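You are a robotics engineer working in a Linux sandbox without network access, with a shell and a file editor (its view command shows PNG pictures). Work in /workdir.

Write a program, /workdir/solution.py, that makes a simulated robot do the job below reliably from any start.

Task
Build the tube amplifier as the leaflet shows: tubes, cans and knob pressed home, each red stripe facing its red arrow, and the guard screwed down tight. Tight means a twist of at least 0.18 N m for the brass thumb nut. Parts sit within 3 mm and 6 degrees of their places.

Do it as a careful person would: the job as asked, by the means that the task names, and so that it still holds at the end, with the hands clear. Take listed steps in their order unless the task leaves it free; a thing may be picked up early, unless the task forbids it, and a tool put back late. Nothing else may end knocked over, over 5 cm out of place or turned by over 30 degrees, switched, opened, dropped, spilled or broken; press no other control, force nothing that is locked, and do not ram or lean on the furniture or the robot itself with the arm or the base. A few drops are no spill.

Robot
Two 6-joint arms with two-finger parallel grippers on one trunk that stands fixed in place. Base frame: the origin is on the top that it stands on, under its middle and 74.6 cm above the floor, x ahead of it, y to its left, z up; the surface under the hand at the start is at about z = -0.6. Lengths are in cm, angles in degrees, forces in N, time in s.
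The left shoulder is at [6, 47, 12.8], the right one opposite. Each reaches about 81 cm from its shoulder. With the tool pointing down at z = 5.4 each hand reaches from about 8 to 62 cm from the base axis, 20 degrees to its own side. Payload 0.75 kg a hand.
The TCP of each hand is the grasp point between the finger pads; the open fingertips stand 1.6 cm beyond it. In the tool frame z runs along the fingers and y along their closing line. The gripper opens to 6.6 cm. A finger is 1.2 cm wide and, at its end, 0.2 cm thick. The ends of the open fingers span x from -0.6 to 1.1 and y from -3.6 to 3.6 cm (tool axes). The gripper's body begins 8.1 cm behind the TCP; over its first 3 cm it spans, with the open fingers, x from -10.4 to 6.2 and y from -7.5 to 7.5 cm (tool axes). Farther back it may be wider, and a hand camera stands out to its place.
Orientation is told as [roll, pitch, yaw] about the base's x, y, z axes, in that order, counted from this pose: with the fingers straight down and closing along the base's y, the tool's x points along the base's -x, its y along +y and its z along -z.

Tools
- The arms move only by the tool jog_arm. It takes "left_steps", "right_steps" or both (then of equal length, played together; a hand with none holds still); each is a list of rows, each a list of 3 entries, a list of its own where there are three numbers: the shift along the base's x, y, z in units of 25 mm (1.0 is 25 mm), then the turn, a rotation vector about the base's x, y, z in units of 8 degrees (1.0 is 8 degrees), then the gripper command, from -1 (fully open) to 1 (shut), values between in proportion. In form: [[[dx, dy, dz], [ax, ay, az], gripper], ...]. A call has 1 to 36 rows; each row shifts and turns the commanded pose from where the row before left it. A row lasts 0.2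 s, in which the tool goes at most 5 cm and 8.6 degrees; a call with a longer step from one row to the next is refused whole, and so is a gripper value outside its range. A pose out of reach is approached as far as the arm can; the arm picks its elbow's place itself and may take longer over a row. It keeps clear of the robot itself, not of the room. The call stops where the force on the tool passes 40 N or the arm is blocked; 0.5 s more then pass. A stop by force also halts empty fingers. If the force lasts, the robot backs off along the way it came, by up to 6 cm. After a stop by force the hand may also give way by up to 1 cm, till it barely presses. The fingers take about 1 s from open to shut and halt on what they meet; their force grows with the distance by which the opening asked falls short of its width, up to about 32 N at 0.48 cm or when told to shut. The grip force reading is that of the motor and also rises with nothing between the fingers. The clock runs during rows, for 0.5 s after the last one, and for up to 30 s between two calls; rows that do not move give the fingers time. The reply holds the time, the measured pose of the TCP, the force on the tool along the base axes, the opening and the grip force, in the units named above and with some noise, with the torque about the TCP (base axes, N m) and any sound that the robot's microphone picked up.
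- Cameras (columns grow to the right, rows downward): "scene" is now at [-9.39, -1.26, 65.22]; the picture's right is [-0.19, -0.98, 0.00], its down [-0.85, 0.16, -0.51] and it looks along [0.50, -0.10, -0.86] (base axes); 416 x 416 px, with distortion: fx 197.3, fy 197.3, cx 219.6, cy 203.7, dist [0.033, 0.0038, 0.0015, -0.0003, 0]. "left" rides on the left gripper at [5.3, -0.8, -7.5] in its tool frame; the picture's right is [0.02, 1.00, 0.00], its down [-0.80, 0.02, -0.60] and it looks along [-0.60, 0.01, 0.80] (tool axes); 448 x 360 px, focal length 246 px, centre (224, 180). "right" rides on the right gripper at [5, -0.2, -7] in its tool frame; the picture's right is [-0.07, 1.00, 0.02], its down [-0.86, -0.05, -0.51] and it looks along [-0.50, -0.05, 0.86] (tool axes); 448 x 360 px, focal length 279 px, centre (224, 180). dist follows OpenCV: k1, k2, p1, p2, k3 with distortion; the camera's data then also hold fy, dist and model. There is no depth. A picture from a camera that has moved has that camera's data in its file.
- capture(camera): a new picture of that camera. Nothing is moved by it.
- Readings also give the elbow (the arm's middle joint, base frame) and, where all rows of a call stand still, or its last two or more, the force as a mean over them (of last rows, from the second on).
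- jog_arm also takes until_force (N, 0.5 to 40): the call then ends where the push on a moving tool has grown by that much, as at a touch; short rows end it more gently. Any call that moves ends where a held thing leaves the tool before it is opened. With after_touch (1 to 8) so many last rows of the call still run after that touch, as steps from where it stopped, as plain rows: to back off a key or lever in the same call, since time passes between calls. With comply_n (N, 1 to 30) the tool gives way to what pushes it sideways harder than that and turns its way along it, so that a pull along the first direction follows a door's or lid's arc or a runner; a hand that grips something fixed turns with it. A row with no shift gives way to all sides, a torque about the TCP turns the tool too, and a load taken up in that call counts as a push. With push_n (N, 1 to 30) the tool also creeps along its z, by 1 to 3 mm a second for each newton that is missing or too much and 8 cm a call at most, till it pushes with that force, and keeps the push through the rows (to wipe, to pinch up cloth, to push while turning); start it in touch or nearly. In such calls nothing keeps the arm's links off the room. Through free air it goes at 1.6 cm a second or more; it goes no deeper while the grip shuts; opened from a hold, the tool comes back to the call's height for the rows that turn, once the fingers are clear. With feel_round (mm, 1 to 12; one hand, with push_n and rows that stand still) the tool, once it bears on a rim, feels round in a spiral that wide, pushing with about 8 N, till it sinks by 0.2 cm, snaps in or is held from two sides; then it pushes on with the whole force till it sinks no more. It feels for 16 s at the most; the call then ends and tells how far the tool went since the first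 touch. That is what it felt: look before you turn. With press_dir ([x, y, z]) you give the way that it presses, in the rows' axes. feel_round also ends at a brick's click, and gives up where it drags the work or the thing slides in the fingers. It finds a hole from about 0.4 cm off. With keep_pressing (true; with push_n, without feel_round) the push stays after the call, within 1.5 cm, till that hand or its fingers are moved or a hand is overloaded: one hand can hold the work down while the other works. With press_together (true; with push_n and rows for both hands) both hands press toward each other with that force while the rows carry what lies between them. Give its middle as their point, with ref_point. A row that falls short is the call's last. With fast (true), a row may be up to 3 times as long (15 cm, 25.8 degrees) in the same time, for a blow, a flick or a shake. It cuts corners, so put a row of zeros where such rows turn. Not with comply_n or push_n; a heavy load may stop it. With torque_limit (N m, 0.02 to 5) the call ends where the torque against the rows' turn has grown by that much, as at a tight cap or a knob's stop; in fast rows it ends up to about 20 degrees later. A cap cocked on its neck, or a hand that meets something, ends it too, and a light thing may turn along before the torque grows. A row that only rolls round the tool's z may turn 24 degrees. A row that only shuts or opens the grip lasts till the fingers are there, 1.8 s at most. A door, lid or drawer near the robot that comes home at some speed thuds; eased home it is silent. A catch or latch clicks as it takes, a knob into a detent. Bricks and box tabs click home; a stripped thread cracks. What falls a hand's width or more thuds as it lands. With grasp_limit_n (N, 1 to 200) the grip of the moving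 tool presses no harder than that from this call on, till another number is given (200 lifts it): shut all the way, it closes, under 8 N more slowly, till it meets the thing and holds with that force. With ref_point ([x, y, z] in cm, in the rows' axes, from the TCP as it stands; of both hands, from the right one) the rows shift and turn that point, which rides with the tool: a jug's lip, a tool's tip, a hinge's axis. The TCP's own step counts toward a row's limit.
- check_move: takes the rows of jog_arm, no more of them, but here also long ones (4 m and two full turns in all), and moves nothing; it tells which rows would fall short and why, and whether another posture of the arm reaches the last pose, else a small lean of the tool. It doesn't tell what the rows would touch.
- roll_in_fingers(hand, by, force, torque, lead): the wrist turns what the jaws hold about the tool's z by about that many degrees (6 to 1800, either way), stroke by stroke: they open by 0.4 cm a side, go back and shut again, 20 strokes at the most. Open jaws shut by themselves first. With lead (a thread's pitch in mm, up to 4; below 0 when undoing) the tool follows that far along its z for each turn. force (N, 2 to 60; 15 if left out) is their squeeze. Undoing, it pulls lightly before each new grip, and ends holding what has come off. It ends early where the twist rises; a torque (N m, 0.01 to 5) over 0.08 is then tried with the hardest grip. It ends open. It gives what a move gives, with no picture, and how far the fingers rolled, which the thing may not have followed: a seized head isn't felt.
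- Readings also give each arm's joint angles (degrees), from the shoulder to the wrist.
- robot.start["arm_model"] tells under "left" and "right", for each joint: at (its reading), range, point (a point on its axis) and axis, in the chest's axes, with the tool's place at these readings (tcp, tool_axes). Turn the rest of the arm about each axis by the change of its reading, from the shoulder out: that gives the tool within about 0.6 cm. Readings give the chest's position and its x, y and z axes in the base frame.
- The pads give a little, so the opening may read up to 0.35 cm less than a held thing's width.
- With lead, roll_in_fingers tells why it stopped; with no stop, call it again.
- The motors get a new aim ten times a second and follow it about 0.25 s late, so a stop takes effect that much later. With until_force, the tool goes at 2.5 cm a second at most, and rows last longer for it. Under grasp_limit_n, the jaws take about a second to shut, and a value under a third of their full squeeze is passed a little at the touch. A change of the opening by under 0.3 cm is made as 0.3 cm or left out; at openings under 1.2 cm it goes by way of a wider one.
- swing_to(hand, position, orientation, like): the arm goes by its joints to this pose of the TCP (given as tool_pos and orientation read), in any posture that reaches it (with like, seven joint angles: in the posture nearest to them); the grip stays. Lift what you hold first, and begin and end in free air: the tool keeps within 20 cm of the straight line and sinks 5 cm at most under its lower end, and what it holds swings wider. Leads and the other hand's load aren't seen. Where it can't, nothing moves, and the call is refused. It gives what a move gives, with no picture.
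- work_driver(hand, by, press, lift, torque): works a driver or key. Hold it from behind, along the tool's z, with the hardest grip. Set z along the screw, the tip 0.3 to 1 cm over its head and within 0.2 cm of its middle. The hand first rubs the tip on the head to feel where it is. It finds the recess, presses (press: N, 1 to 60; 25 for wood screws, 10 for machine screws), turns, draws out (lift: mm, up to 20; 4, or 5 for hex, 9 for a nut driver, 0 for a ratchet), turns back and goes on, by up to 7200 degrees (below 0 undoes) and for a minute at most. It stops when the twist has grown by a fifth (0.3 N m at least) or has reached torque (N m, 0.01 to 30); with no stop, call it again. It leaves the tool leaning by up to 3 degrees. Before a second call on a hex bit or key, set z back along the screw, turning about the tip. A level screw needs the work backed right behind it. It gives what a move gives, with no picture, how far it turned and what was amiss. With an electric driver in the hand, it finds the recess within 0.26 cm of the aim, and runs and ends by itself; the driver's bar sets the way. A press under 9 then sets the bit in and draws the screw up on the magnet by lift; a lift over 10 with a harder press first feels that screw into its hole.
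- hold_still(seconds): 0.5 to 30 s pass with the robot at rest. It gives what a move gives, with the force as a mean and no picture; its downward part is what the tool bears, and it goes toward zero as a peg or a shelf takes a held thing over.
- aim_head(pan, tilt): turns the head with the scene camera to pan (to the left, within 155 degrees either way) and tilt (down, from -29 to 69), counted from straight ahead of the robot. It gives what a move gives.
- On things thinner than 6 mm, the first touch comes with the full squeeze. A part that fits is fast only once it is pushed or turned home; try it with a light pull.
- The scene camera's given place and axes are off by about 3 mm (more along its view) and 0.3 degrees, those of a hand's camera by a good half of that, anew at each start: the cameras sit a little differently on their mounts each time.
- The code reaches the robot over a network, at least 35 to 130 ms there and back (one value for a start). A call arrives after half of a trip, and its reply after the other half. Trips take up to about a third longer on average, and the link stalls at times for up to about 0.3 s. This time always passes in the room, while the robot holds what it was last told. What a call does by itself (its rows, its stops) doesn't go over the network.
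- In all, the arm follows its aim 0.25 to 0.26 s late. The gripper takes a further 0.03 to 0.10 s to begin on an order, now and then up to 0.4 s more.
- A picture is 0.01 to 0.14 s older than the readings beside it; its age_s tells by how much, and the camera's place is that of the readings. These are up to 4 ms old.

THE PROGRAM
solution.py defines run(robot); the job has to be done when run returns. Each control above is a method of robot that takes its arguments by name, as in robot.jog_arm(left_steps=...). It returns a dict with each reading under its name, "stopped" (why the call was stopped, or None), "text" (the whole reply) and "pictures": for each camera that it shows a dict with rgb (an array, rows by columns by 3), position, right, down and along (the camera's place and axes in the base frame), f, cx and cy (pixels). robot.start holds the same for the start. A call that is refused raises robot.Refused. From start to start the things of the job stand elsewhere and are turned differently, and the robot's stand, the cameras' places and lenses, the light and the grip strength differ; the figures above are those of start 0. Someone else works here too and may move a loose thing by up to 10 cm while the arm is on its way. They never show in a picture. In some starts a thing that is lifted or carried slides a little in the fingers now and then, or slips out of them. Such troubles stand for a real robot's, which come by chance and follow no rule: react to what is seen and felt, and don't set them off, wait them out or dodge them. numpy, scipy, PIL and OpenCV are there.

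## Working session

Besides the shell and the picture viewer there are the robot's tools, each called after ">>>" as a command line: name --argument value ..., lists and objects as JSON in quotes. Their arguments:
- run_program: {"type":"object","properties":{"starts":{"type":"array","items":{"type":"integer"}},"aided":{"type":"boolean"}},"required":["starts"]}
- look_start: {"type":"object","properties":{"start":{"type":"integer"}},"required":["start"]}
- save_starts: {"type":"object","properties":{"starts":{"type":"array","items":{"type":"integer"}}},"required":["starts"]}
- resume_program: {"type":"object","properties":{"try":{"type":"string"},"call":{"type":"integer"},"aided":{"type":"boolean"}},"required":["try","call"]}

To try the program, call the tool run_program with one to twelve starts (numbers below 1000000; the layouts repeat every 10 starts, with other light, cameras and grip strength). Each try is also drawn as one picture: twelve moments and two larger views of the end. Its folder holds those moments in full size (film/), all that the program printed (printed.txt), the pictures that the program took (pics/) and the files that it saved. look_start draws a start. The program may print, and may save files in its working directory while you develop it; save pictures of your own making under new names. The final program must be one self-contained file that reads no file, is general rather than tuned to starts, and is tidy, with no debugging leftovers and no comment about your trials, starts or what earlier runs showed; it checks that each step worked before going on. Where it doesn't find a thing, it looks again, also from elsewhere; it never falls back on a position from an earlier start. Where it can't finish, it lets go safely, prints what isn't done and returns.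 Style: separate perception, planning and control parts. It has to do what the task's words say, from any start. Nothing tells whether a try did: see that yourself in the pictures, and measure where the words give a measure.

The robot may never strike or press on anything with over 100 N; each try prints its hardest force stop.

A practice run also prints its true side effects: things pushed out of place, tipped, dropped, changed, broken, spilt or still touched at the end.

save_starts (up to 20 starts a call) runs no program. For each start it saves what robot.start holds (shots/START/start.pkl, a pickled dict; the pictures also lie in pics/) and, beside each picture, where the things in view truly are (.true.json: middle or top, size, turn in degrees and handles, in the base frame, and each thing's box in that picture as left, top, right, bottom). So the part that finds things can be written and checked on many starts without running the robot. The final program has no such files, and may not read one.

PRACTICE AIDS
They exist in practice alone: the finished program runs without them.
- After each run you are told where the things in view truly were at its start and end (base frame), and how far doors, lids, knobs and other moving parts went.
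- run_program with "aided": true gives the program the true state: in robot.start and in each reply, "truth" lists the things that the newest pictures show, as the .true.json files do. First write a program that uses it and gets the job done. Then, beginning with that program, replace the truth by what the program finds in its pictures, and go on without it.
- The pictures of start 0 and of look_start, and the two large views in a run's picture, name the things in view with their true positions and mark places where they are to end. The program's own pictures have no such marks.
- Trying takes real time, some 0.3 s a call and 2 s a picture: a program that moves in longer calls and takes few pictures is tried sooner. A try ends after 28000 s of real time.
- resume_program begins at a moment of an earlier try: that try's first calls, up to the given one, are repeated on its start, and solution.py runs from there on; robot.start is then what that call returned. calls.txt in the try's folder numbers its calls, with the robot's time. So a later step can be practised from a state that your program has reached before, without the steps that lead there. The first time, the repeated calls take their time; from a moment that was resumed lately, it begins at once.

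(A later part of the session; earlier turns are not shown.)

>>> run_program --starts '[112,113,114,115,116,117,118,119,120,121,122,123]'

```text
start 112: the program ran to its end; ended at 2979 s after 1616 calls; force stops 1, the hardest at 40 N; side effects: none; picture: runs/050_start112/film.png
truly, at the start (base frame, cm): amplifier chassis middle [40.1, 6.2, 8.4], turned -95.0 degrees; guard pillar middle [42.8, -17.5, 5.3], turned 75.0 degrees; guard pillar middle [41.1, -22.3, 5.3], turned 106.0 degrees; tube guard middle [24.6, -18.4, 2.1], turned 86.0 degrees; large vacuum tube middle [44.3, 28.0, 1.9], turned -92.0 degrees; large vacuum tube middle [47.9, 36.8, 1.9], turned 128.0 degrees; small vacuum tube middle [20.5, 18.2, 0.8], turned -106.0 degrees; small vacuum tube middle [26.8, 18.9, 1.5], turned -173.0 degrees; capacitor can middle [42.2, 23.6, 1.7], turned -29.0 degrees; capacitor can middle [19.6, 26.8, 0.8], turned 109.0 degrees; brass thumb nut middle [15.3, 0.1, 0.3], turned 156.0 degrees; brass thumb nut middle [26.1, 1.9, 1.3], turned 43.0 degrees; volume knob middle [22.0, 6.0, 1.4], turned -142.0 degrees; amplifier project board middle [37.0, 5.2, 1.0], turned -95.0 degrees; amplifier leaflet middle [68.5, 19.3, 12.7], turned -95.0 degrees
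truly, at the end (base frame, cm): amplifier chassis middle [39.0, 6.1, 8.4], turned -96.0 degrees; guard pillar middle [39.6, 16.1, 10.0], turned -3.0 degrees; guard pillar middle [37.4, -3.7, 10.0], turned 100.0 degrees; tube guard middle [38.5, 6.1, 15.0], turned 84.0 degrees; large vacuum tube middle [38.8, 8.8, 9.3], turned -97.0 degrees; large vacuum tube middle [38.3, 3.6, 9.3], turned -96.0 degrees; small vacuum tube middle [37.8, -0.4, 8.2], turned 140.0 degrees; small vacuum tube middle [39.3, 12.8, 8.2], turned -33.0 degrees; capacitor can middle [42.9, -2.2, 7.9], turned 101.0 degrees; capacitor can middle [44.6, 13.4, 7.9], turned 34.0 degrees; brass thumb nut middle [37.5, -3.7, 16.0], turned 66.0 degrees; brass thumb nut middle [39.6, 16.1, 16.0], turned 70.0 degrees; volume knob middle [33.5, 6.7, 6.3], turned -26.0 degrees; duster middle [26.3, -50.0, 1.1], its own corners [[20.7, -47.5, 0.8], [20.6, -55.7, -0.3], [34.8, -44.2, -0.3], [30.2, -36.6, -0.2]], 32% lying open; purple band t-shirt middle [36.8, 64.9, 4.0], its own corners (two of the hem, then the upper outer ends) [[23.8, 66.1, 0.0], [37.8, 67.3, -0.2], [25.5, 53.6, -0.3], [29.5, 72.0, -0.3]], the middle of its top edge [49.3, 61.0, 0.1], 13% lying open
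The amplifier is built.

start 113: the program ran to its end; ended at 3353 s after 1838 calls; force stops 0; side effects: none; picture: runs/050_start113/film.png
truly, at the start (base frame, cm): amplifier chassis middle [37.6, 17.2, 8.7], turned -92.0 degrees; guard pillar middle [40.2, -2.8, 5.5], turned 65.0 degrees; guard pillar middle [43.8, -11.2, 5.5], turned -150.0 degrees; tube guard middle [22.9, -8.1, 2.0], turned 88.0 degrees; large vacuum tube middle [43.7, 54.0, 1.9], turned -40.0 degrees; large vacuum tube middle [45.5, 43.7, 1.9], turned 22.0 degrees; small vacuum tube middle [21.6, 24.9, 1.4], turned -79.0 degrees; small vacuum tube middle [17.3, 56.2, 0.5], turned 149.0 degrees; capacitor can middle [39.8, 32.8, 1.6], turned -24.0 degrees; capacitor can middle [20.1, 20.5, 1.6], turned -100.0 degrees; brass thumb nut middle [15.6, -8.4, 0.2], turned 134.0 degrees; brass thumb nut middle [14.1, 7.7, 0.2], turned -42.0 degrees; volume knob middle [16.1, 31.7, 0.3], turned -7.0 degrees; duster middle [26.3, -38.4, 0.9], its own corners [[20.6, -36.1, 0.7], [20.9, -44.2, -0.5], [34.7, -32.1, -0.5], [29.7, -24.7, -0.3]], 32% lying open; amplifier project board middle [34.7, 17.3, 0.9], turned -92.0 degrees; amplifier leaflet middle [65.5, 37.1, 11.8], turned -93.0 degrees
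truly, at the end (base frame, cm): amplifier chassis middle [37.2, 17.5, 8.7], turned -93.0 degrees; guard pillar middle [37.2, 28.0, 10.4], turned -50.0 degrees; guard pillar middle [36.1, 7.0, 10.4], turned -162.0 degrees; tube guard middle [36.7, 17.5, 15.7], turned 87.0 degrees; large vacuum tube middle [36.5, 14.8, 9.6], turned -94.0 degrees; large vacuum tube middle [36.8, 20.3, 9.6], turned -93.0 degrees; small vacuum tube middle [37.1, 24.5, 8.5], turned 143.0 degrees; small vacuum tube middle [36.3, 10.5, 8.5], turned -32.0 degrees; capacitor can middle [41.8, 9.0, 8.2], turned -149.0 degrees; brass thumb nut middle [36.1, 7.0, 16.7], turned -13.0 degrees; brass thumb nut middle [37.2, 28.0, 16.7], turned 168.0 degrees; volume knob middle [31.3, 17.8, 6.5], turned 13.0 degrees; duster middle [26.3, -38.4, 0.9], its own corners [[20.6, -36.1, 0.7], [20.9, -44.2, -0.5], [34.7, -32.1, -0.5], [29.7, -24.7, -0.3]], 32% lying open; purple band t-shirt middle [32.1, 77.0, 3.6], its own corners (two of the hem, then the upper outer ends) [[19.0, 77.6, -0.1], [32.9, 79.4, -0.4], [21.3, 65.2, -0.5], [24.4, 83.7, -0.5]], the middle of its top edge [44.7, 73.6, 0.0], 13% lying open; amplifier project board middle [34.8, 17.3, 0.9], turned -93.0 degrees; amplifier leaflet middle [65.5, 37.1, 11.8], turned -93.0 degrees
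small tube V4: the left arm could not go straight to its goal
knob: the knob did not go in
The amplifier is built.

start 114: the program ran to its end; ended at 3582 s after 1997 calls; force stops 0; side effects: none; picture: runs/050_start114/film.png
truly, at the start (base frame, cm): amplifier chassis middle [40.2, 12.2, 8.4], turned -85.0 degrees; guard pillar middle [45.1, -14.6, 5.2], turned -15.0 degrees; guard pillar middle [43.5, -21.6, 5.2], turned -178.0 degrees; tube guard middle [26.5, -17.4, 1.8], turned 87.0 degrees; large vacuum tube middle [43.9, 31.0, 1.7], turned 31.0 degrees; large vacuum tube middle [41.0, 47.1, 1.6], turned 131.0 degrees; small vacuum tube middle [17.2, 19.8, 0.3], turned -140.0 degrees; small vacuum tube middle [15.2, 28.8, 0.3], turned -14.0 degrees; capacitor can middle [46.4, 35.9, 1.5], turned -68.0 degrees; capacitor can middle [18.1, 15.4, 0.5], turned -1.0 degrees; brass thumb nut middle [38.2, -28.1, 1.0], turned -40.0 degrees; brass thumb nut middle [32.1, -20.4, 1.0], turned 139.0 degrees; volume knob middle [24.0, 10.1, 1.1], turned 81.0 degrees; amplifier project board middle [36.9, 7.7, 0.7], turned -90.0 degrees; amplifier leaflet middle [66.2, 25.9, 13.0], turned -90.0 degrees
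truly, at the end (base frame, cm): amplifier chassis middle [40.0, 12.3, 8.4], turned -87.0 degrees; guard pillar middle [38.8, 22.7, 10.0], turned -62.0 degrees; guard pillar middle [40.1, 2.0, 10.0], turned 158.0 degrees; tube guard middle [39.5, 12.2, 15.2], turned 93.0 degrees; large vacuum tube middle [39.6, 9.6, 9.3], turned -84.0 degrees; large vacuum tube middle [39.3, 15.0, 9.3], turned -86.0 degrees; small vacuum tube middle [39.9, 5.4, 8.2], turned 53.0 degrees; small vacuum tube middle [39.1, 19.2, 8.2], turned -177.0 degrees; capacitor can middle [45.4, 4.5, 7.9], turned -29.0 degrees; brass thumb nut middle [38.8, 22.6, 16.2], turned -149.0 degrees; brass thumb nut middle [40.1, 2.0, 16.2], turned -121.0 degrees; volume knob middle [34.2, 12.0, 6.2], turned -37.0 degrees; duster middle [30.9, -48.2, 0.8], its own corners [[25.1, -46.2, 0.5], [25.8, -54.4, -0.6], [39.0, -41.7, -0.6], [33.7, -34.5, -0.5]], 32% lying open; purple band t-shirt middle [31.6, 67.2, 3.7], its own corners (two of the hem, then the upper outer ends) [[18.5, 67.3, -0.3], [32.4, 69.7, -0.5], [21.4, 55.0, -0.6], [23.7, 73.6, -0.6]], the middle of its top edge [44.5, 64.4, -0.2], 13% lying open
The amplifier is built.

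start 115: the program ran to its end; ended at 3145 s after 1772 calls; force stops 0; side effects: none; picture: runs/050_start115/film.png
truly, at the start (base frame, cm): amplifier chassis middle [40.9, -8.7, 8.7], turned -86.0 degrees; guard pillar middle [46.6, -27.9, 5.4], turned -93.0 degrees; guard pillar middle [45.2, -37.8, 5.4], turned -92.0 degrees; tube guard middle [26.3, -33.8, 1.9], turned 90.0 degrees; large vacuum tube middle [43.8, 29.1, 1.8], turned -81.0 degrees; large vacuum tube middle [48.2, 13.3, 1.8], turned 85.0 degrees; small vacuum tube middle [19.0, 6.4, 0.8], turned -86.0 degrees; small vacuum tube middle [17.0, -9.4, 0.3], turned -76.0 degrees; capacitor can middle [42.9, 21.8, 1.5], turned 48.0 degrees; capacitor can middle [24.9, -9.3, 1.5], turned -101.0 degrees; brass thumb nut middle [17.9, -15.0, 0.1], turned -152.0 degrees; brass thumb nut middle [35.1, -40.6, 1.1], turned 2.0 degrees; volume knob middle [18.3, 3.2, 0.2], turned -13.0 degrees; amplifier project board middle [37.5, -7.7, 0.8], turned -90.0 degrees; amplifier leaflet middle [66.5, 11.6, 13.3], turned -89.0 degrees; duster middle [31.1, -63.7, 0.8], its own corners [[25.4, -61.6, 0.5], [25.9, -69.7, -0.7], [39.2, -57.1, -0.7], [34.0, -49.9, -0.5]], 32% lying open
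truly, at the end (base frame, cm): amplifier chassis middle [40.6, -8.6, 8.7], turned -86.0 degrees; guard pillar middle [40.8, -19.3, 10.4], turned -87.0 degrees; guard pillar middle [39.5, 2.0, 10.4], turned 169.0 degrees; tube guard middle [40.1, -8.7, 15.8], turned 94.0 degrees; large vacuum tube middle [40.0, -5.9, 9.7], turned -85.0 degrees; large vacuum tube middle [40.3, -11.4, 9.7], turned -85.0 degrees; small vacuum tube middle [40.6, -15.8, 8.5], turned 29.0 degrees; small vacuum tube middle [39.7, -1.5, 8.5], turned 10.0 degrees; capacitor can middle [45.2, 0.2, 8.2], turned -23.0 degrees; capacitor can middle [46.3, -16.7, 8.2], turned -118.0 degrees; brass thumb nut middle [39.4, 2.1, 16.8], turned 6.0 degrees; brass thumb nut middle [40.9, -19.3, 16.8], turned 140.0 degrees; volume knob middle [34.7, -9.0, 6.4], turned -40.0 degrees; purple band t-shirt middle [32.6, 51.8, 3.6], its own corners (two of the hem, then the upper outer ends) [[19.5, 51.9, -0.3], [33.4, 54.2, -0.6], [22.3, 39.6, -0.6], [24.7, 58.3, -0.6]], the middle of its top edge [45.4, 48.9, -0.2], 13% lying open; duster middle [31.1, -63.7, 0.8], its own corners [[25.4, -61.6, 0.5], [25.9, -69.7, -0.7], [39.2, -57.1, -0.7], [34.0, -49.9, -0.5]], 32% lying open
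large tube V3: the large tube V3 stands on the rim of its seat
The amplifier is built.

start 116: the program ran to its end; ended at 2979 s after 1679 calls; force stops 0; side effects: none; picture: runs/050_start116/film.png
truly, at the start (base frame, cm): amplifier chassis middle [44.0, 18.8, 9.0], turned -77.0 degrees; guard pillar middle [45.8, -5.1, 5.8], turned -138.0 degrees; guard pillar middle [43.5, -11.1, 5.8], turned 70.0 degrees; tube guard middle [23.8, -7.9, 2.4], turned -94.0 degrees; large vacuum tube middle [45.7, 42.5, 2.3], turned 171.0 degrees; large vacuum tube middle [51.6, 38.1, 2.3], turned -28.0 degrees; small vacuum tube middle [23.4, 37.7, 0.8], turned -167.0 degrees; small vacuum tube middle [18.1, 56.7, 0.8], turned -14.0 degrees; capacitor can middle [49.2, 50.1, 2.0], turned 66.0 degrees; capacitor can middle [23.2, 59.2, 1.0], turned 112.0 degrees; brass thumb nut middle [19.3, -8.6, 1.6], turned -132.0 degrees; brass thumb nut middle [24.0, 14.4, 1.6], turned -154.0 degrees; volume knob middle [19.7, 36.8, 0.7], turned -107.0 degrees; duster middle [25.6, -39.5, 1.3], its own corners [[20.1, -36.7, 1.1], [19.7, -44.9, -0.1], [34.4, -34.0, -0.1], [30.1, -26.2, 0.1]], 32% lying open; purple band t-shirt middle [41.0, 75.0, 4.2], its own corners (two of the hem, then the upper outer ends) [[28.0, 76.7, 0.3], [42.0, 77.3, 0.0], [29.2, 64.1, -0.1], [33.9, 82.3, -0.1]], the middle of its top edge [53.3, 70.5, 0.3], 13% lying open; amplifier project board middle [38.5, 15.2, 1.3], turned -99.0 degrees
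truly, at the end (base frame, cm): amplifier chassis middle [42.9, 19.0, 9.0], turned -76.0 degrees; guard pillar middle [39.9, 29.0, 10.6], turned 161.0 degrees; guard pillar middle [44.9, 8.8, 10.6], turned 37.0 degrees; tube guard middle [42.4, 18.9, 15.8], turned -76.0 degrees; large vacuum tube middle [43.1, 16.3, 9.9], turned -75.0 degrees; large vacuum tube middle [41.8, 21.5, 9.9], turned -76.0 degrees; small vacuum tube middle [44.1, 12.2, 8.7], turned 97.0 degrees; small vacuum tube middle [40.8, 25.6, 8.7], turned -30.0 degrees; capacitor can middle [45.8, 28.1, 8.4], turned 18.0 degrees; capacitor can middle [49.7, 12.3, 8.4], turned -170.0 degrees; brass thumb nut middle [44.9, 8.8, 16.8], turned 150.0 degrees; brass thumb nut middle [39.9, 29.0, 16.8], turned 51.0 degrees; volume knob middle [37.3, 17.6, 6.8], turned -92.0 degrees; duster middle [25.6, -39.5, 1.3], its own corners [[20.1, -36.7, 1.1], [19.7, -44.9, -0.1], [34.4, -34.0, -0.1], [30.1, -26.2, 0.1]], 32% lying open; purple band t-shirt middle [41.0, 74.9, 4.1], its own corners (two of the hem, then the upper outer ends) [[28.0, 76.7, 0.3], [42.0, 77.3, 0.0], [29.2, 64.1, -0.1], [33.9, 82.3, -0.1]], the middle of its top edge [53.3, 70.5, 0.3], 13% lying open; amplifier project board middle [38.4, 15.2, 1.3], turned -99.0 degrees
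The amplifier is built.

start 117: the program ran to its end; ended at 3276 s after 1761 calls; force stops 0; side effects: none; picture: runs/050_start117/film.png
truly, at the start (base frame, cm): amplifier chassis middle [39.6, 7.5, 8.4], turned -88.0 degrees; guard pillar middle [46.5, -17.7, 5.3], turned -43.0 degrees; guard pillar middle [44.4, -21.4, 5.3], turned 165.0 degrees; tube guard middle [27.7, -18.6, 2.0], turned 91.0 degrees; large vacuum tube middle [44.7, 42.8, 1.8], turned -6.0 degrees; large vacuum tube middle [36.8, 31.6, 5.0], turned 45.0 degrees; small vacuum tube middle [12.0, 24.5, 0.5], turned 2.0 degrees; small vacuum tube middle [21.3, 5.5, 1.0], turned -142.0 degrees; capacitor can middle [44.2, 32.2, 1.6], turned -136.0 degrees; capacitor can middle [18.9, 9.8, 0.7], turned -129.0 degrees; brass thumb nut middle [18.4, -23.3, 0.3], turned 5.0 degrees; brass thumb nut middle [20.6, -5.0, 0.3], turned -40.0 degrees; volume knob middle [22.5, 41.9, 0.9], turned -41.0 degrees; duster middle [31.5, -50.3, 1.0], its own corners [[25.8, -48.2, 0.7], [26.3, -56.4, -0.4], [39.7, -43.8, -0.4], [34.5, -36.6, -0.2]], 32% lying open; amplifier project board middle [38.3, 5.6, 0.9], turned -91.0 degrees
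truly, at the end (base frame, cm): amplifier chassis middle [39.2, 7.0, 8.4], turned -91.0 degrees; guard pillar middle [38.5, -3.1, 9.9], turned -40.0 degrees; guard pillar middle [38.9, 17.0, 9.9], turned -154.0 degrees; tube guard middle [38.7, 6.9, 15.0], turned 89.0 degrees; large vacuum tube middle [38.8, 9.6, 9.3], turned -91.0 degrees; large vacuum tube middle [38.7, 4.4, 9.3], turned -93.0 degrees; small vacuum tube middle [38.9, 13.7, 8.1], turned 144.0 degrees; small vacuum tube middle [38.6, 0.3, 8.1], turned 9.0 degrees; capacitor can middle [43.9, -1.0, 7.9], turned 167.0 degrees; capacitor can middle [44.2, 14.8, 7.9], turned -84.0 degrees; brass thumb nut middle [38.5, -3.0, 16.0], turned -11.0 degrees; brass thumb nut middle [39.0, 17.1, 16.0], turned 26.0 degrees; volume knob middle [33.6, 7.1, 6.2], turned 145.0 degrees; duster middle [31.6, -50.3, 1.1], its own corners [[25.8, -48.1, 0.8], [26.3, -56.4, -0.4], [39.7, -43.9, -0.4], [34.5, -36.6, -0.3]], 32% lying open; purple band t-shirt middle [33.9, 65.1, 3.9], its own corners (two of the hem, then the upper outer ends) [[20.8, 65.3, 0.0], [34.7, 67.6, -0.3], [23.4, 53.0, -0.4], [26.0, 71.7, -0.4]], the middle of its top edge [46.7, 62.1, 0.0], 13% lying open
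small tube V4: the fingers did not shut on the small tube
small tube V4: the fingers did not shut on the small tube
The amplifier is built.

start 118: the program ran to its end; ended at 3473 s after 1988 calls; force stops 0; side effects: none; picture: runs/050_start118/film.png
truly, at the start (base frame, cm): amplifier chassis middle [42.5, 6.3, 8.8], turned 104.0 degrees; guard pillar middle [48.2, -17.3, 5.6], turned -92.0 degrees; guard pillar middle [46.4, -23.6, 5.6], turned 92.0 degrees; tube guard middle [28.3, -23.7, 2.2], turned 93.0 degrees; large vacuum tube middle [40.4, 28.4, 2.1], turned 159.0 degrees; large vacuum tube middle [42.6, 36.8, 2.1], turned 171.0 degrees; small vacuum tube middle [23.8, 16.1, 1.6], turned -112.0 degrees; small vacuum tube middle [19.1, 20.6, 1.1], turned -32.0 degrees; capacitor can middle [34.7, 22.7, 3.8], turned -25.0 degrees; capacitor can middle [17.2, 34.5, 0.8], turned -110.0 degrees; brass thumb nut middle [39.9, -18.0, 1.3], turned 167.0 degrees; brass thumb nut middle [33.2, -33.5, 1.3], turned 33.0 degrees; volume knob middle [15.4, 25.6, 0.5], turned -108.0 degrees; duster middle [34.3, -53.7, 1.1], its own corners [[28.4, -51.9, 0.8], [29.4, -60.0, -0.3], [42.0, -46.8, -0.3], [36.4, -39.8, -0.2]], 32% lying open; purple band t-shirt middle [29.6, 61.7, 4.0], its own corners (two of the hem, then the upper outer ends) [[16.6, 61.1, 0.0], [30.3, 64.2, -0.2], [19.9, 49.0, -0.3], [21.4, 67.7, -0.3]], the middle of its top edge [42.6, 59.4, 0.1], 13% lying open; amplifier leaflet middle [66.6, 17.4, 12.7], turned -89.0 degrees
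truly, at the end (base frame, cm): amplifier chassis middle [41.3, 5.4, 8.8], turned 97.0 degrees; guard pillar middle [40.6, 15.8, 10.4], turned 101.0 degrees; guard pillar middle [43.1, -5.0, 10.4], turned 67.0 degrees; tube guard middle [41.9, 5.4, 15.7], turned 97.0 degrees; large vacuum tube middle [41.5, 8.1, 9.7], turned 97.0 degrees; large vacuum tube middle [42.1, 2.7, 9.7], turned 98.0 degrees; small vacuum tube middle [42.6, -1.5, 8.6], turned 134.0 degrees; small vacuum tube middle [41.0, 12.4, 8.6], turned -164.0 degrees; capacitor can middle [37.3, -3.4, 8.3], turned -34.0 degrees; capacitor can middle [35.3, 13.0, 8.3], turned -78.0 degrees; brass thumb nut middle [40.6, 15.8, 16.7], turned -67.0 degrees; brass thumb nut middle [43.0, -4.9, 16.7], turned -38.0 degrees; volume knob middle [47.1, 6.1, 6.6], turned -54.0 degrees; purple band t-shirt middle [29.6, 61.7, 4.0], its own corners (two of the hem, then the upper outer ends) [[16.6, 61.1, 0.0], [30.3, 64.2, -0.2], [19.9, 49.0, -0.3], [21.4, 67.7, -0.3]], the middle of its top edge [42.6, 59.4, 0.1], 13% lying open; duster middle [34.3, -53.7, 1.1], its own corners [[28.4, -51.9, 0.8], [29.4, -60.0, -0.3], [42.0, -46.8, -0.3], [36.4, -39.8, -0.2]], 32% lying open
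small tube V4: the fingers did not shut on the small tube
small tube V4: the fingers did not shut on the small tube
The amplifier is built.

start 119: the program ran to its end; ended at 3191 s after 1725 calls; force stops 0; side effects: none; picture: runs/050_start119/film.png
truly, at the start (base frame, cm): amplifier chassis middle [39.0, -3.4, 8.7], turned -91.0 degrees; guard pillar middle [44.2, -22.4, 5.6], turned 106.0 degrees; guard pillar middle [39.4, -28.9, 5.6], turned 22.0 degrees; tube guard middle [23.5, -26.3, 2.4], turned 62.0 degrees; large vacuum tube middle [36.9, 11.3, 2.2], turned -99.0 degrees; large vacuum tube middle [39.5, 25.4, 2.2], turned 173.0 degrees; small vacuum tube middle [22.9, 7.2, 1.8], turned -15.0 degrees; small vacuum tube middle [17.0, 6.5, 0.9], turned -78.0 degrees; capacitor can middle [43.3, 16.7, 2.0], turned 149.0 degrees; capacitor can middle [18.5, 24.7, 1.1], turned -165.0 degrees; brass thumb nut middle [27.4, -32.4, 1.6], turned 9.0 degrees; brass thumb nut middle [12.8, -29.9, 0.6], turned 105.0 degrees; volume knob middle [16.5, 15.3, 0.7], turned -159.0 degrees; amplifier project board middle [35.1, -2.0, 1.3], turned -93.0 degrees; amplifier leaflet middle [63.9, 13.3, 12.6], turned -95.0 degrees; purple band t-shirt middle [31.8, 56.8, 4.2], its own corners (two of the hem, then the upper outer ends) [[18.8, 57.4, 0.3], [32.7, 59.2, 0.1], [21.0, 45.0, 0.0], [24.2, 63.6, 0.0]], the middle of its top edge [44.5, 53.3, 0.4], 13% lying open
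truly, at the end (base frame, cm): amplifier chassis middle [40.0, -5.2, 8.7], turned -95.0 degrees; guard pillar middle [38.6, -15.1, 10.3], turned 128.0 degrees; guard pillar middle [40.4, 4.8, 10.3], turned -84.0 degrees; tube guard middle [39.5, -5.2, 15.3], turned 85.0 degrees; large vacuum tube middle [39.3, -7.8, 9.6], turned -96.0 degrees; large vacuum tube middle [39.8, -2.6, 9.6], turned -97.0 degrees; small vacuum tube middle [38.9, -11.8, 8.5], turned -18.0 degrees; small vacuum tube middle [40.1, 1.5, 8.5], turned -5.0 degrees; capacitor can middle [45.5, 2.2, 8.2], turned 167.0 degrees; capacitor can middle [44.1, -13.5, 8.2], turned -3.0 degrees; brass thumb nut middle [40.4, 4.8, 16.3], turned 155.0 degrees; brass thumb nut middle [38.6, -15.2, 16.3], turned 56.0 degrees; volume knob middle [34.5, -4.7, 6.6], turned 28.0 degrees; purple band t-shirt middle [31.8, 56.8, 4.2], its own corners (two of the hem, then the upper outer ends) [[18.8, 57.4, 0.3], [32.7, 59.2, 0.1], [21.0, 45.0, 0.0], [24.2, 63.6, 0.0]], the middle of its top edge [44.5, 53.3, 0.4], 13% lying open; duster middle [25.5, -58.5, 1.4], its own corners [[19.8, -56.2, 1.1], [20.0, -64.4, -0.1], [33.8, -52.3, -0.1], [28.9, -44.9, 0.1]], 32% lying open
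thumb nut by V1: the fingers did not shut on the thumb nut by V1
The amplifier is built.

start 120: the program ran to its end; ended at 3264 s after 1771 calls; force stops 0; side effects: none; picture: runs/050_start120/film.png
truly, at the start (base frame, cm): amplifier chassis middle [41.1, -12.3, 8.8], turned 102.0 degrees; guard pillar middle [47.3, -33.2, 5.5], turned -23.0 degrees; guard pillar middle [49.8, -38.2, 5.5], turned 105.0 degrees; tube guard middle [28.1, -37.3, 2.0], turned 92.0 degrees; large vacuum tube middle [45.4, 13.0, 1.9], turned 160.0 degrees; large vacuum tube middle [41.4, 25.6, 1.9], turned -1.0 degrees; small vacuum tube middle [23.5, 0.7, 1.4], turned -48.0 degrees; small vacuum tube middle [18.9, 14.1, 0.4], turned 175.0 degrees; capacitor can middle [48.6, 7.9, 1.6], turned 26.0 degrees; capacitor can middle [24.8, -8.6, 1.6], turned 79.0 degrees; brass thumb nut middle [23.9, -43.5, 1.2], turned -147.0 degrees; brass thumb nut middle [20.5, -14.8, 0.2], turned -1.0 degrees; volume knob middle [15.7, 18.8, 0.3], turned 43.0 degrees; amplifier project board middle [38.1, -10.8, 0.9], turned -88.0 degrees; amplifier leaflet middle [66.6, 5.3, 12.3], turned -90.0 degrees; duster middle [33.9, -66.9, 0.9], its own corners [[28.1, -65.1, 0.6], [29.0, -73.2, -0.5], [41.8, -60.1, -0.5], [36.3, -53.1, -0.3]], 32% lying open
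truly, at the end (base frame, cm): amplifier chassis middle [39.0, -12.2, 8.8], turned 108.0 degrees; guard pillar middle [36.2, -1.8, 10.5], turned -109.0 degrees; guard pillar middle [42.7, -22.2, 10.5], turned 106.0 degrees; tube guard middle [39.5, -11.9, 15.8], turned 108.0 degrees; large vacuum tube middle [38.7, -9.4, 9.7], turned 109.0 degrees; large vacuum tube middle [40.3, -14.6, 9.7], turned 108.0 degrees; small vacuum tube middle [41.7, -18.8, 8.6], turned 157.0 degrees; small vacuum tube middle [37.3, -5.2, 8.6], turned 9.0 degrees; capacitor can middle [31.6, -5.7, 8.3], turned 119.0 degrees; capacitor can middle [36.7, -21.7, 8.3], turned 147.0 degrees; brass thumb nut middle [42.8, -22.2, 16.9], turned 52.0 degrees; brass thumb nut middle [36.2, -1.9, 16.9], turned -69.0 degrees; purple band t-shirt middle [31.0, 48.5, 3.8], its own corners (two of the hem, then the upper outer ends) [[17.9, 48.1, -0.1], [31.6, 51.0, -0.4], [21.1, 35.9, -0.5], [22.8, 54.6, -0.5]], the middle of its top edge [43.9, 46.0, -0.1], 13% lying open; duster middle [33.9, -66.9, 0.9], its own corners [[28.1, -65.1, 0.6], [29.0, -73.2, -0.5], [41.8, -60.1, -0.5], [36.3, -53.1, -0.3]], 32% lying open
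thumb nut by V4: the thumb nut by V4 is not in its seat
The amplifier is built.

start 121: the program ran to its end; ended at 3400 s after 1942 calls; force stops 0; side effects: none; picture: runs/050_start121/film.png
truly, at the start (base frame, cm): amplifier chassis middle [37.2, 10.9, 9.0], turned 156.0 degrees; guard pillar middle [41.0, -14.2, 5.7], turned 109.0 degrees; guard pillar middle [45.6, -18.6, 5.7], turned -167.0 degrees; tube guard middle [23.6, -18.2, 2.2], turned 90.0 degrees; large vacuum tube middle [42.3, 25.3, 2.1], turned 79.0 degrees; large vacuum tube middle [40.3, 43.5, 2.1], turned -29.0 degrees; small vacuum tube middle [14.5, 30.4, 0.6], turned 51.0 degrees; small vacuum tube middle [23.8, 23.6, 1.6], turned -83.0 degrees; capacitor can middle [38.5, 36.8, 1.8], turned -142.0 degrees; capacitor can middle [15.6, 25.8, 0.7], turned 139.0 degrees; brass thumb nut middle [14.9, -22.4, 0.3], turned -30.0 degrees; brass thumb nut middle [31.4, -19.8, 1.3], turned -70.0 degrees; volume knob middle [13.3, 10.2, 0.4], turned 10.0 degrees; duster middle [28.4, -47.8, 1.0], its own corners [[22.7, -45.7, 0.7], [23.2, -53.9, -0.4], [36.5, -41.2, -0.4], [31.3, -34.0, -0.2]], 32% lying open; amplifier project board middle [34.6, 8.2, 1.0], turned -90.0 degrees; amplifier leaflet middle [63.8, 24.4, 13.5], turned -91.0 degrees
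truly, at the end (base frame, cm): amplifier chassis middle [37.3, 11.2, 9.0], turned 156.0 degrees; guard pillar middle [27.7, 16.0, 10.7], turned 97.0 degrees; guard pillar middle [47.4, 7.3, 10.7], turned 155.0 degrees; tube guard middle [37.6, 11.6, 16.1], turned 156.0 degrees; large vacuum tube middle [35.0, 12.7, 9.9], turned 158.0 degrees; large vacuum tube middle [40.1, 10.5, 9.9], turned 153.0 degrees; small vacuum tube middle [44.1, 8.7, 8.8], turned 55.0 degrees; small vacuum tube middle [31.0, 14.5, 8.8], turned 131.0 degrees; capacitor can middle [43.0, 3.0, 8.5], turned 92.0 degrees; capacitor can middle [27.5, 9.8, 8.5], turned -155.0 degrees; brass thumb nut middle [47.4, 7.3, 17.2], turned -92.0 degrees; brass thumb nut middle [27.7, 16.0, 17.2], turned 6.0 degrees; volume knob middle [39.7, 16.6, 6.7], turned -29.0 degrees; duster middle [28.4, -47.8, 1.0], its own corners [[22.7, -45.7, 0.7], [23.2, -53.9, -0.4], [36.5, -41.2, -0.4], [31.3, -34.0, -0.2]], 32% lying open; purple band t-shirt middle [29.4, 67.7, 3.9], its own corners (two of the hem, then the upper outer ends) [[16.4, 67.8, 0.0], [30.2, 70.2, -0.3], [19.2, 55.5, -0.4], [21.5, 74.1, -0.4]], the middle of its top edge [42.3, 64.8, 0.0], 13% lying open
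The amplifier is built.

start 122: the program ran to its end; ended at 3108 s after 1634 calls; force stops 0; side effects: none; picture: runs/050_start122/film.png
truly, at the start (base frame, cm): amplifier chassis middle [40.1, 6.2, 8.4], turned -95.0 degrees; guard pillar middle [42.8, -17.5, 5.3], turned 75.0 degrees; guard pillar middle [41.1, -22.3, 5.3], turned 106.0 degrees; tube guard middle [24.6, -18.4, 2.1], turned 86.0 degrees; large vacuum tube middle [44.3, 28.0, 1.9], turned -92.0 degrees; large vacuum tube middle [47.9, 36.8, 1.9], turned 128.0 degrees; small vacuum tube middle [20.5, 18.2, 0.8], turned -106.0 degrees; small vacuum tube middle [26.8, 18.9, 1.5], turned -173.0 degrees; capacitor can middle [42.2, 23.6, 1.7], turned -29.0 degrees; capacitor can middle [19.6, 26.8, 0.8], turned 109.0 degrees; brass thumb nut middle [15.3, 0.1, 0.3], turned 156.0 degrees; brass thumb nut middle [26.1, 1.9, 1.3], turned 43.0 degrees; volume knob middle [22.0, 6.0, 1.4], turned -142.0 degrees; amplifier project board middle [37.0, 5.2, 1.0], turned -95.0 degrees; amplifier leaflet middle [68.5, 19.3, 12.7], turned -95.0 degrees; purple band t-shirt middle [36.8, 64.9, 4.0], its own corners (two of the hem, then the upper outer ends) [[23.8, 66.1, 0.0], [37.8, 67.3, -0.2], [25.5, 53.6, -0.3], [29.5, 72.0, -0.3]], the middle of its top edge [49.3, 61.0, 0.1], 13% lying open
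truly, at the end (base frame, cm): amplifier chassis middle [38.9, 5.5, 8.4], turned -99.0 degrees; guard pillar middle [40.1, 15.5, 10.0], turned -8.0 degrees; guard pillar middle [36.8, -4.3, 10.0], turned 95.0 degrees; tube guard middle [38.4, 5.7, 15.0], turned 81.0 degrees; large vacuum tube middle [38.9, 8.2, 9.3], turned -100.0 degrees; large vacuum tube middle [38.1, 3.1, 9.3], turned -99.0 degrees; small vacuum tube middle [37.4, -1.0, 8.2], turned 137.0 degrees; small vacuum tube middle [39.6, 12.2, 8.2], turned 144.0 degrees; capacitor can middle [42.4, -3.0, 7.9], turned -82.0 degrees; capacitor can middle [45.0, 12.5, 7.9], turned 39.0 degrees; brass thumb nut middle [40.1, 15.5, 16.0], turned 170.0 degrees; brass thumb nut middle [36.8, -4.2, 16.0], turned 130.0 degrees; volume knob middle [33.5, 6.5, 6.3], turned 162.0 degrees; duster middle [26.3, -50.0, 1.1], its own corners [[20.7, -47.5, 0.8], [20.6, -55.7, -0.3], [34.8, -44.2, -0.3], [30.2, -36.6, -0.2]], 32% lying open; purple band t-shirt middle [36.8, 64.9, 4.0], its own corners (two of the hem, then the upper outer ends) [[23.8, 66.1, 0.0], [37.8, 67.3, -0.2], [25.5, 53.6, -0.3], [29.5, 72.0, -0.3]], the middle of its top edge [49.3, 61.0, 0.1], 13% lying open
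thumb nut by V4: the fingers did not shut on the thumb nut
The amplifier is built.

start 123: the program ran to its end; ended at 3114 s after 1663 calls; force stops 0; side effects: none; picture: runs/050_start123/film.png
truly, at the start (base frame, cm): amplifier chassis middle [37.6, 17.2, 8.7], turned -92.0 degrees; guard pillar middle [40.2, -2.8, 5.5], turned 65.0 degrees; guard pillar middle [43.8, -11.2, 5.5], turned -150.0 degrees; tube guard middle [22.9, -8.1, 2.0], turned 88.0 degrees; large vacuum tube middle [43.7, 54.0, 1.9], turned -40.0 degrees; large vacuum tube middle [45.5, 43.7, 1.9], turned 22.0 degrees; small vacuum tube middle [21.6, 24.9, 1.4], turned -79.0 degrees; small vacuum tube middle [17.3, 56.2, 0.5], turned 149.0 degrees; capacitor can middle [39.8, 32.8, 1.6], turned -24.0 degrees; capacitor can middle [20.1, 20.5, 1.6], turned -100.0 degrees; brass thumb nut middle [15.6, -8.4, 0.2], turned 134.0 degrees; brass thumb nut middle [14.1, 7.7, 0.2], turned -42.0 degrees; volume knob middle [16.1, 31.7, 0.3], turned -7.0 degrees; duster middle [26.3, -38.4, 0.9], its own corners [[20.6, -36.1, 0.7], [20.9, -44.2, -0.5], [34.7, -32.1, -0.5], [29.7, -24.7, -0.3]], 32% lying open; amplifier project board middle [34.7, 17.3, 0.9], turned -92.0 degrees
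truly, at the end (base frame, cm): amplifier chassis middle [37.0, 17.5, 8.7], turned -94.0 degrees; guard pillar middle [37.3, 28.0, 10.4], turned -54.0 degrees; guard pillar middle [35.8, 7.0, 10.4], turned -164.0 degrees; tube guard middle [36.5, 17.6, 15.7], turned 86.0 degrees; large vacuum tube middle [36.4, 14.9, 9.6], turned -94.0 degrees; large vacuum tube middle [36.7, 20.3, 9.6], turned -94.0 degrees; small vacuum tube middle [37.0, 24.6, 8.5], turned -14.0 degrees; small vacuum tube middle [36.1, 10.6, 8.5], turned -19.0 degrees; capacitor can middle [41.6, 8.9, 8.2], turned 57.0 degrees; brass thumb nut middle [37.3, 28.1, 16.7], turned -10.0 degrees; brass thumb nut middle [35.9, 7.1, 16.7], turned 124.0 degrees; volume knob middle [31.2, 17.9, 6.5], turned 19.0 degrees; duster middle [26.3, -38.4, 0.9], its own corners [[20.6, -36.1, 0.7], [20.9, -44.2, -0.5], [34.7, -32.1, -0.5], [29.7, -24.7, -0.3]], 32% lying open; purple band t-shirt middle [32.0, 77.0, 3.8], its own corners (two of the hem, then the upper outer ends) [[19.0, 77.6, -0.1], [32.9, 79.4, -0.4], [21.2, 65.2, -0.5], [24.4, 83.7, -0.5]], the middle of its top edge [44.7, 73.6, -0.1], 13% lying open; amplifier project board middle [34.7, 17.3, 0.9], turned -92.0 degrees; amplifier leaflet middle [65.5, 37.1, 11.8], turned -93.0 degrees
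guard: the guard has slipped from the left hand
The amplifier is built.
```

```bash
cd /workdir && cmp solution.py dev/solution_050.py && echo same && wc -l solution.py && for s in 113 114 120 123; do echo == $s; ls runs/050_start$s runs/050_start$s/film; ls runs/050_start$s/pics | grep png | tail -6; cat runs/050_start$s/printed.txt; done
```

```text
same
3078 solution.py
== 113
runs/050_start113:
calls.txt
film
film.png
pics
printed.txt
solution.py

runs/050_start113/film:
00_0s.png
01_63s.png
02_156s.png
03_278s.png
04_544s.png
05_851s.png
06_1171s.png
07_1444s.png
08_1971s.png
09_2424s.png
10_3144s.png
11_3353s.png
866_left.png
871_left.png
877_left.png
881_left.png
931_left.png
971_left.png
small tube V4: the left arm could not go straight to its goal
knob: the knob did not go in
The amplifier is built.
== 114
runs/050_start114:
calls.txt
film
film.png
pics
printed.txt
solution.py

runs/050_start114/film:
00_0s.png
01_95s.png
02_150s.png
03_348s.png
04_658s.png
05_912s.png
06_1258s.png
07_1557s.png
08_2125s.png
09_2903s.png
10_3225s.png
11_3582s.png
969_left.png
970_right.png
973_left.png
985_right.png
986_left.png
991_left.png
The amplifier is built.
== 120
runs/050_start120:
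calls.txt
film
film.png
pics
printed.txt
solution.py

runs/050_start120/film:
00_0s.png
01_63s.png
02_159s.png
03_302s.png
04_470s.png
05_728s.png
06_1114s.png
07_1374s.png
08_1691s.png
09_2090s.png
10_2861s.png
11_3264s.png
976_right.png
979_right.png
982_right.png
987_right.png
993_right.png
996_right.png
thumb nut by V4: the thumb nut by V4 is not in its seat
The amplifier is built.
== 123
runs/050_start123:
calls.txt
film
film.png
pics
printed.txt
solution.py

runs/050_start123/film:
00_0s.png
01_52s.png
02_144s.png
03_267s.png
04_423s.png
05_811s.png
06_1004s.png
07_1375s.png
08_1691s.png
09_2080s.png
10_2847s.png
11_3114s.png
946_right.png
948_left.png
966_right.png
968_left.png
993_right.png
995_left.png
guard: the guard has slipped from the left hand
The amplifier is built.
```

```bash
cd /workdir && cat dev/ps.py; grep -n -i -E "open\(|pickle|truth|\.save|imwrite|start [0-9]|trial|earlier run|debug" solution.py | head -20
```

```text
"""sheet of the program's own pictures: run, first call, last call, columns, scale"""
import sys,glob,cv2,numpy as np,os
run,a,b,cols,sc=sys.argv[1],int(sys.argv[2]),int(sys.argv[3]),int(sys.argv[4]),float(sys.argv[5])
caps={int(l.split()[0]) for l in open(f'/workdir/runs/{run}/calls.txt') if 'capture' in l}
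fs=sorted((int(os.path.basename(f).split('_')[0]),f) for f in glob.glob(f'/workdir/runs/{run}/pics/*.png'))
only=[int(x) for x in sys.argv[6:]]
T=[]
for n,f in fs:
    if a<=n<=b and (not only or n in only):
        im=cv2.resize(cv2.imread(f),(int(448*sc),int(360*sc)),interpolation=cv2.INTER_AREA if sc<1 else cv2.INTER_CUBIC); cv2.putText(im,os.path.basename(f)[:-4],(2,13),0,.5,(0,255,255),1); T.append(im)
while len(T)%cols: T.append(0*T[0])
cv2.imwrite('/tmp/m.png',np.vstack([np.hstack(T[i:i+cols]) for i in range(0,len(T),cols)])); print(len(T))
```

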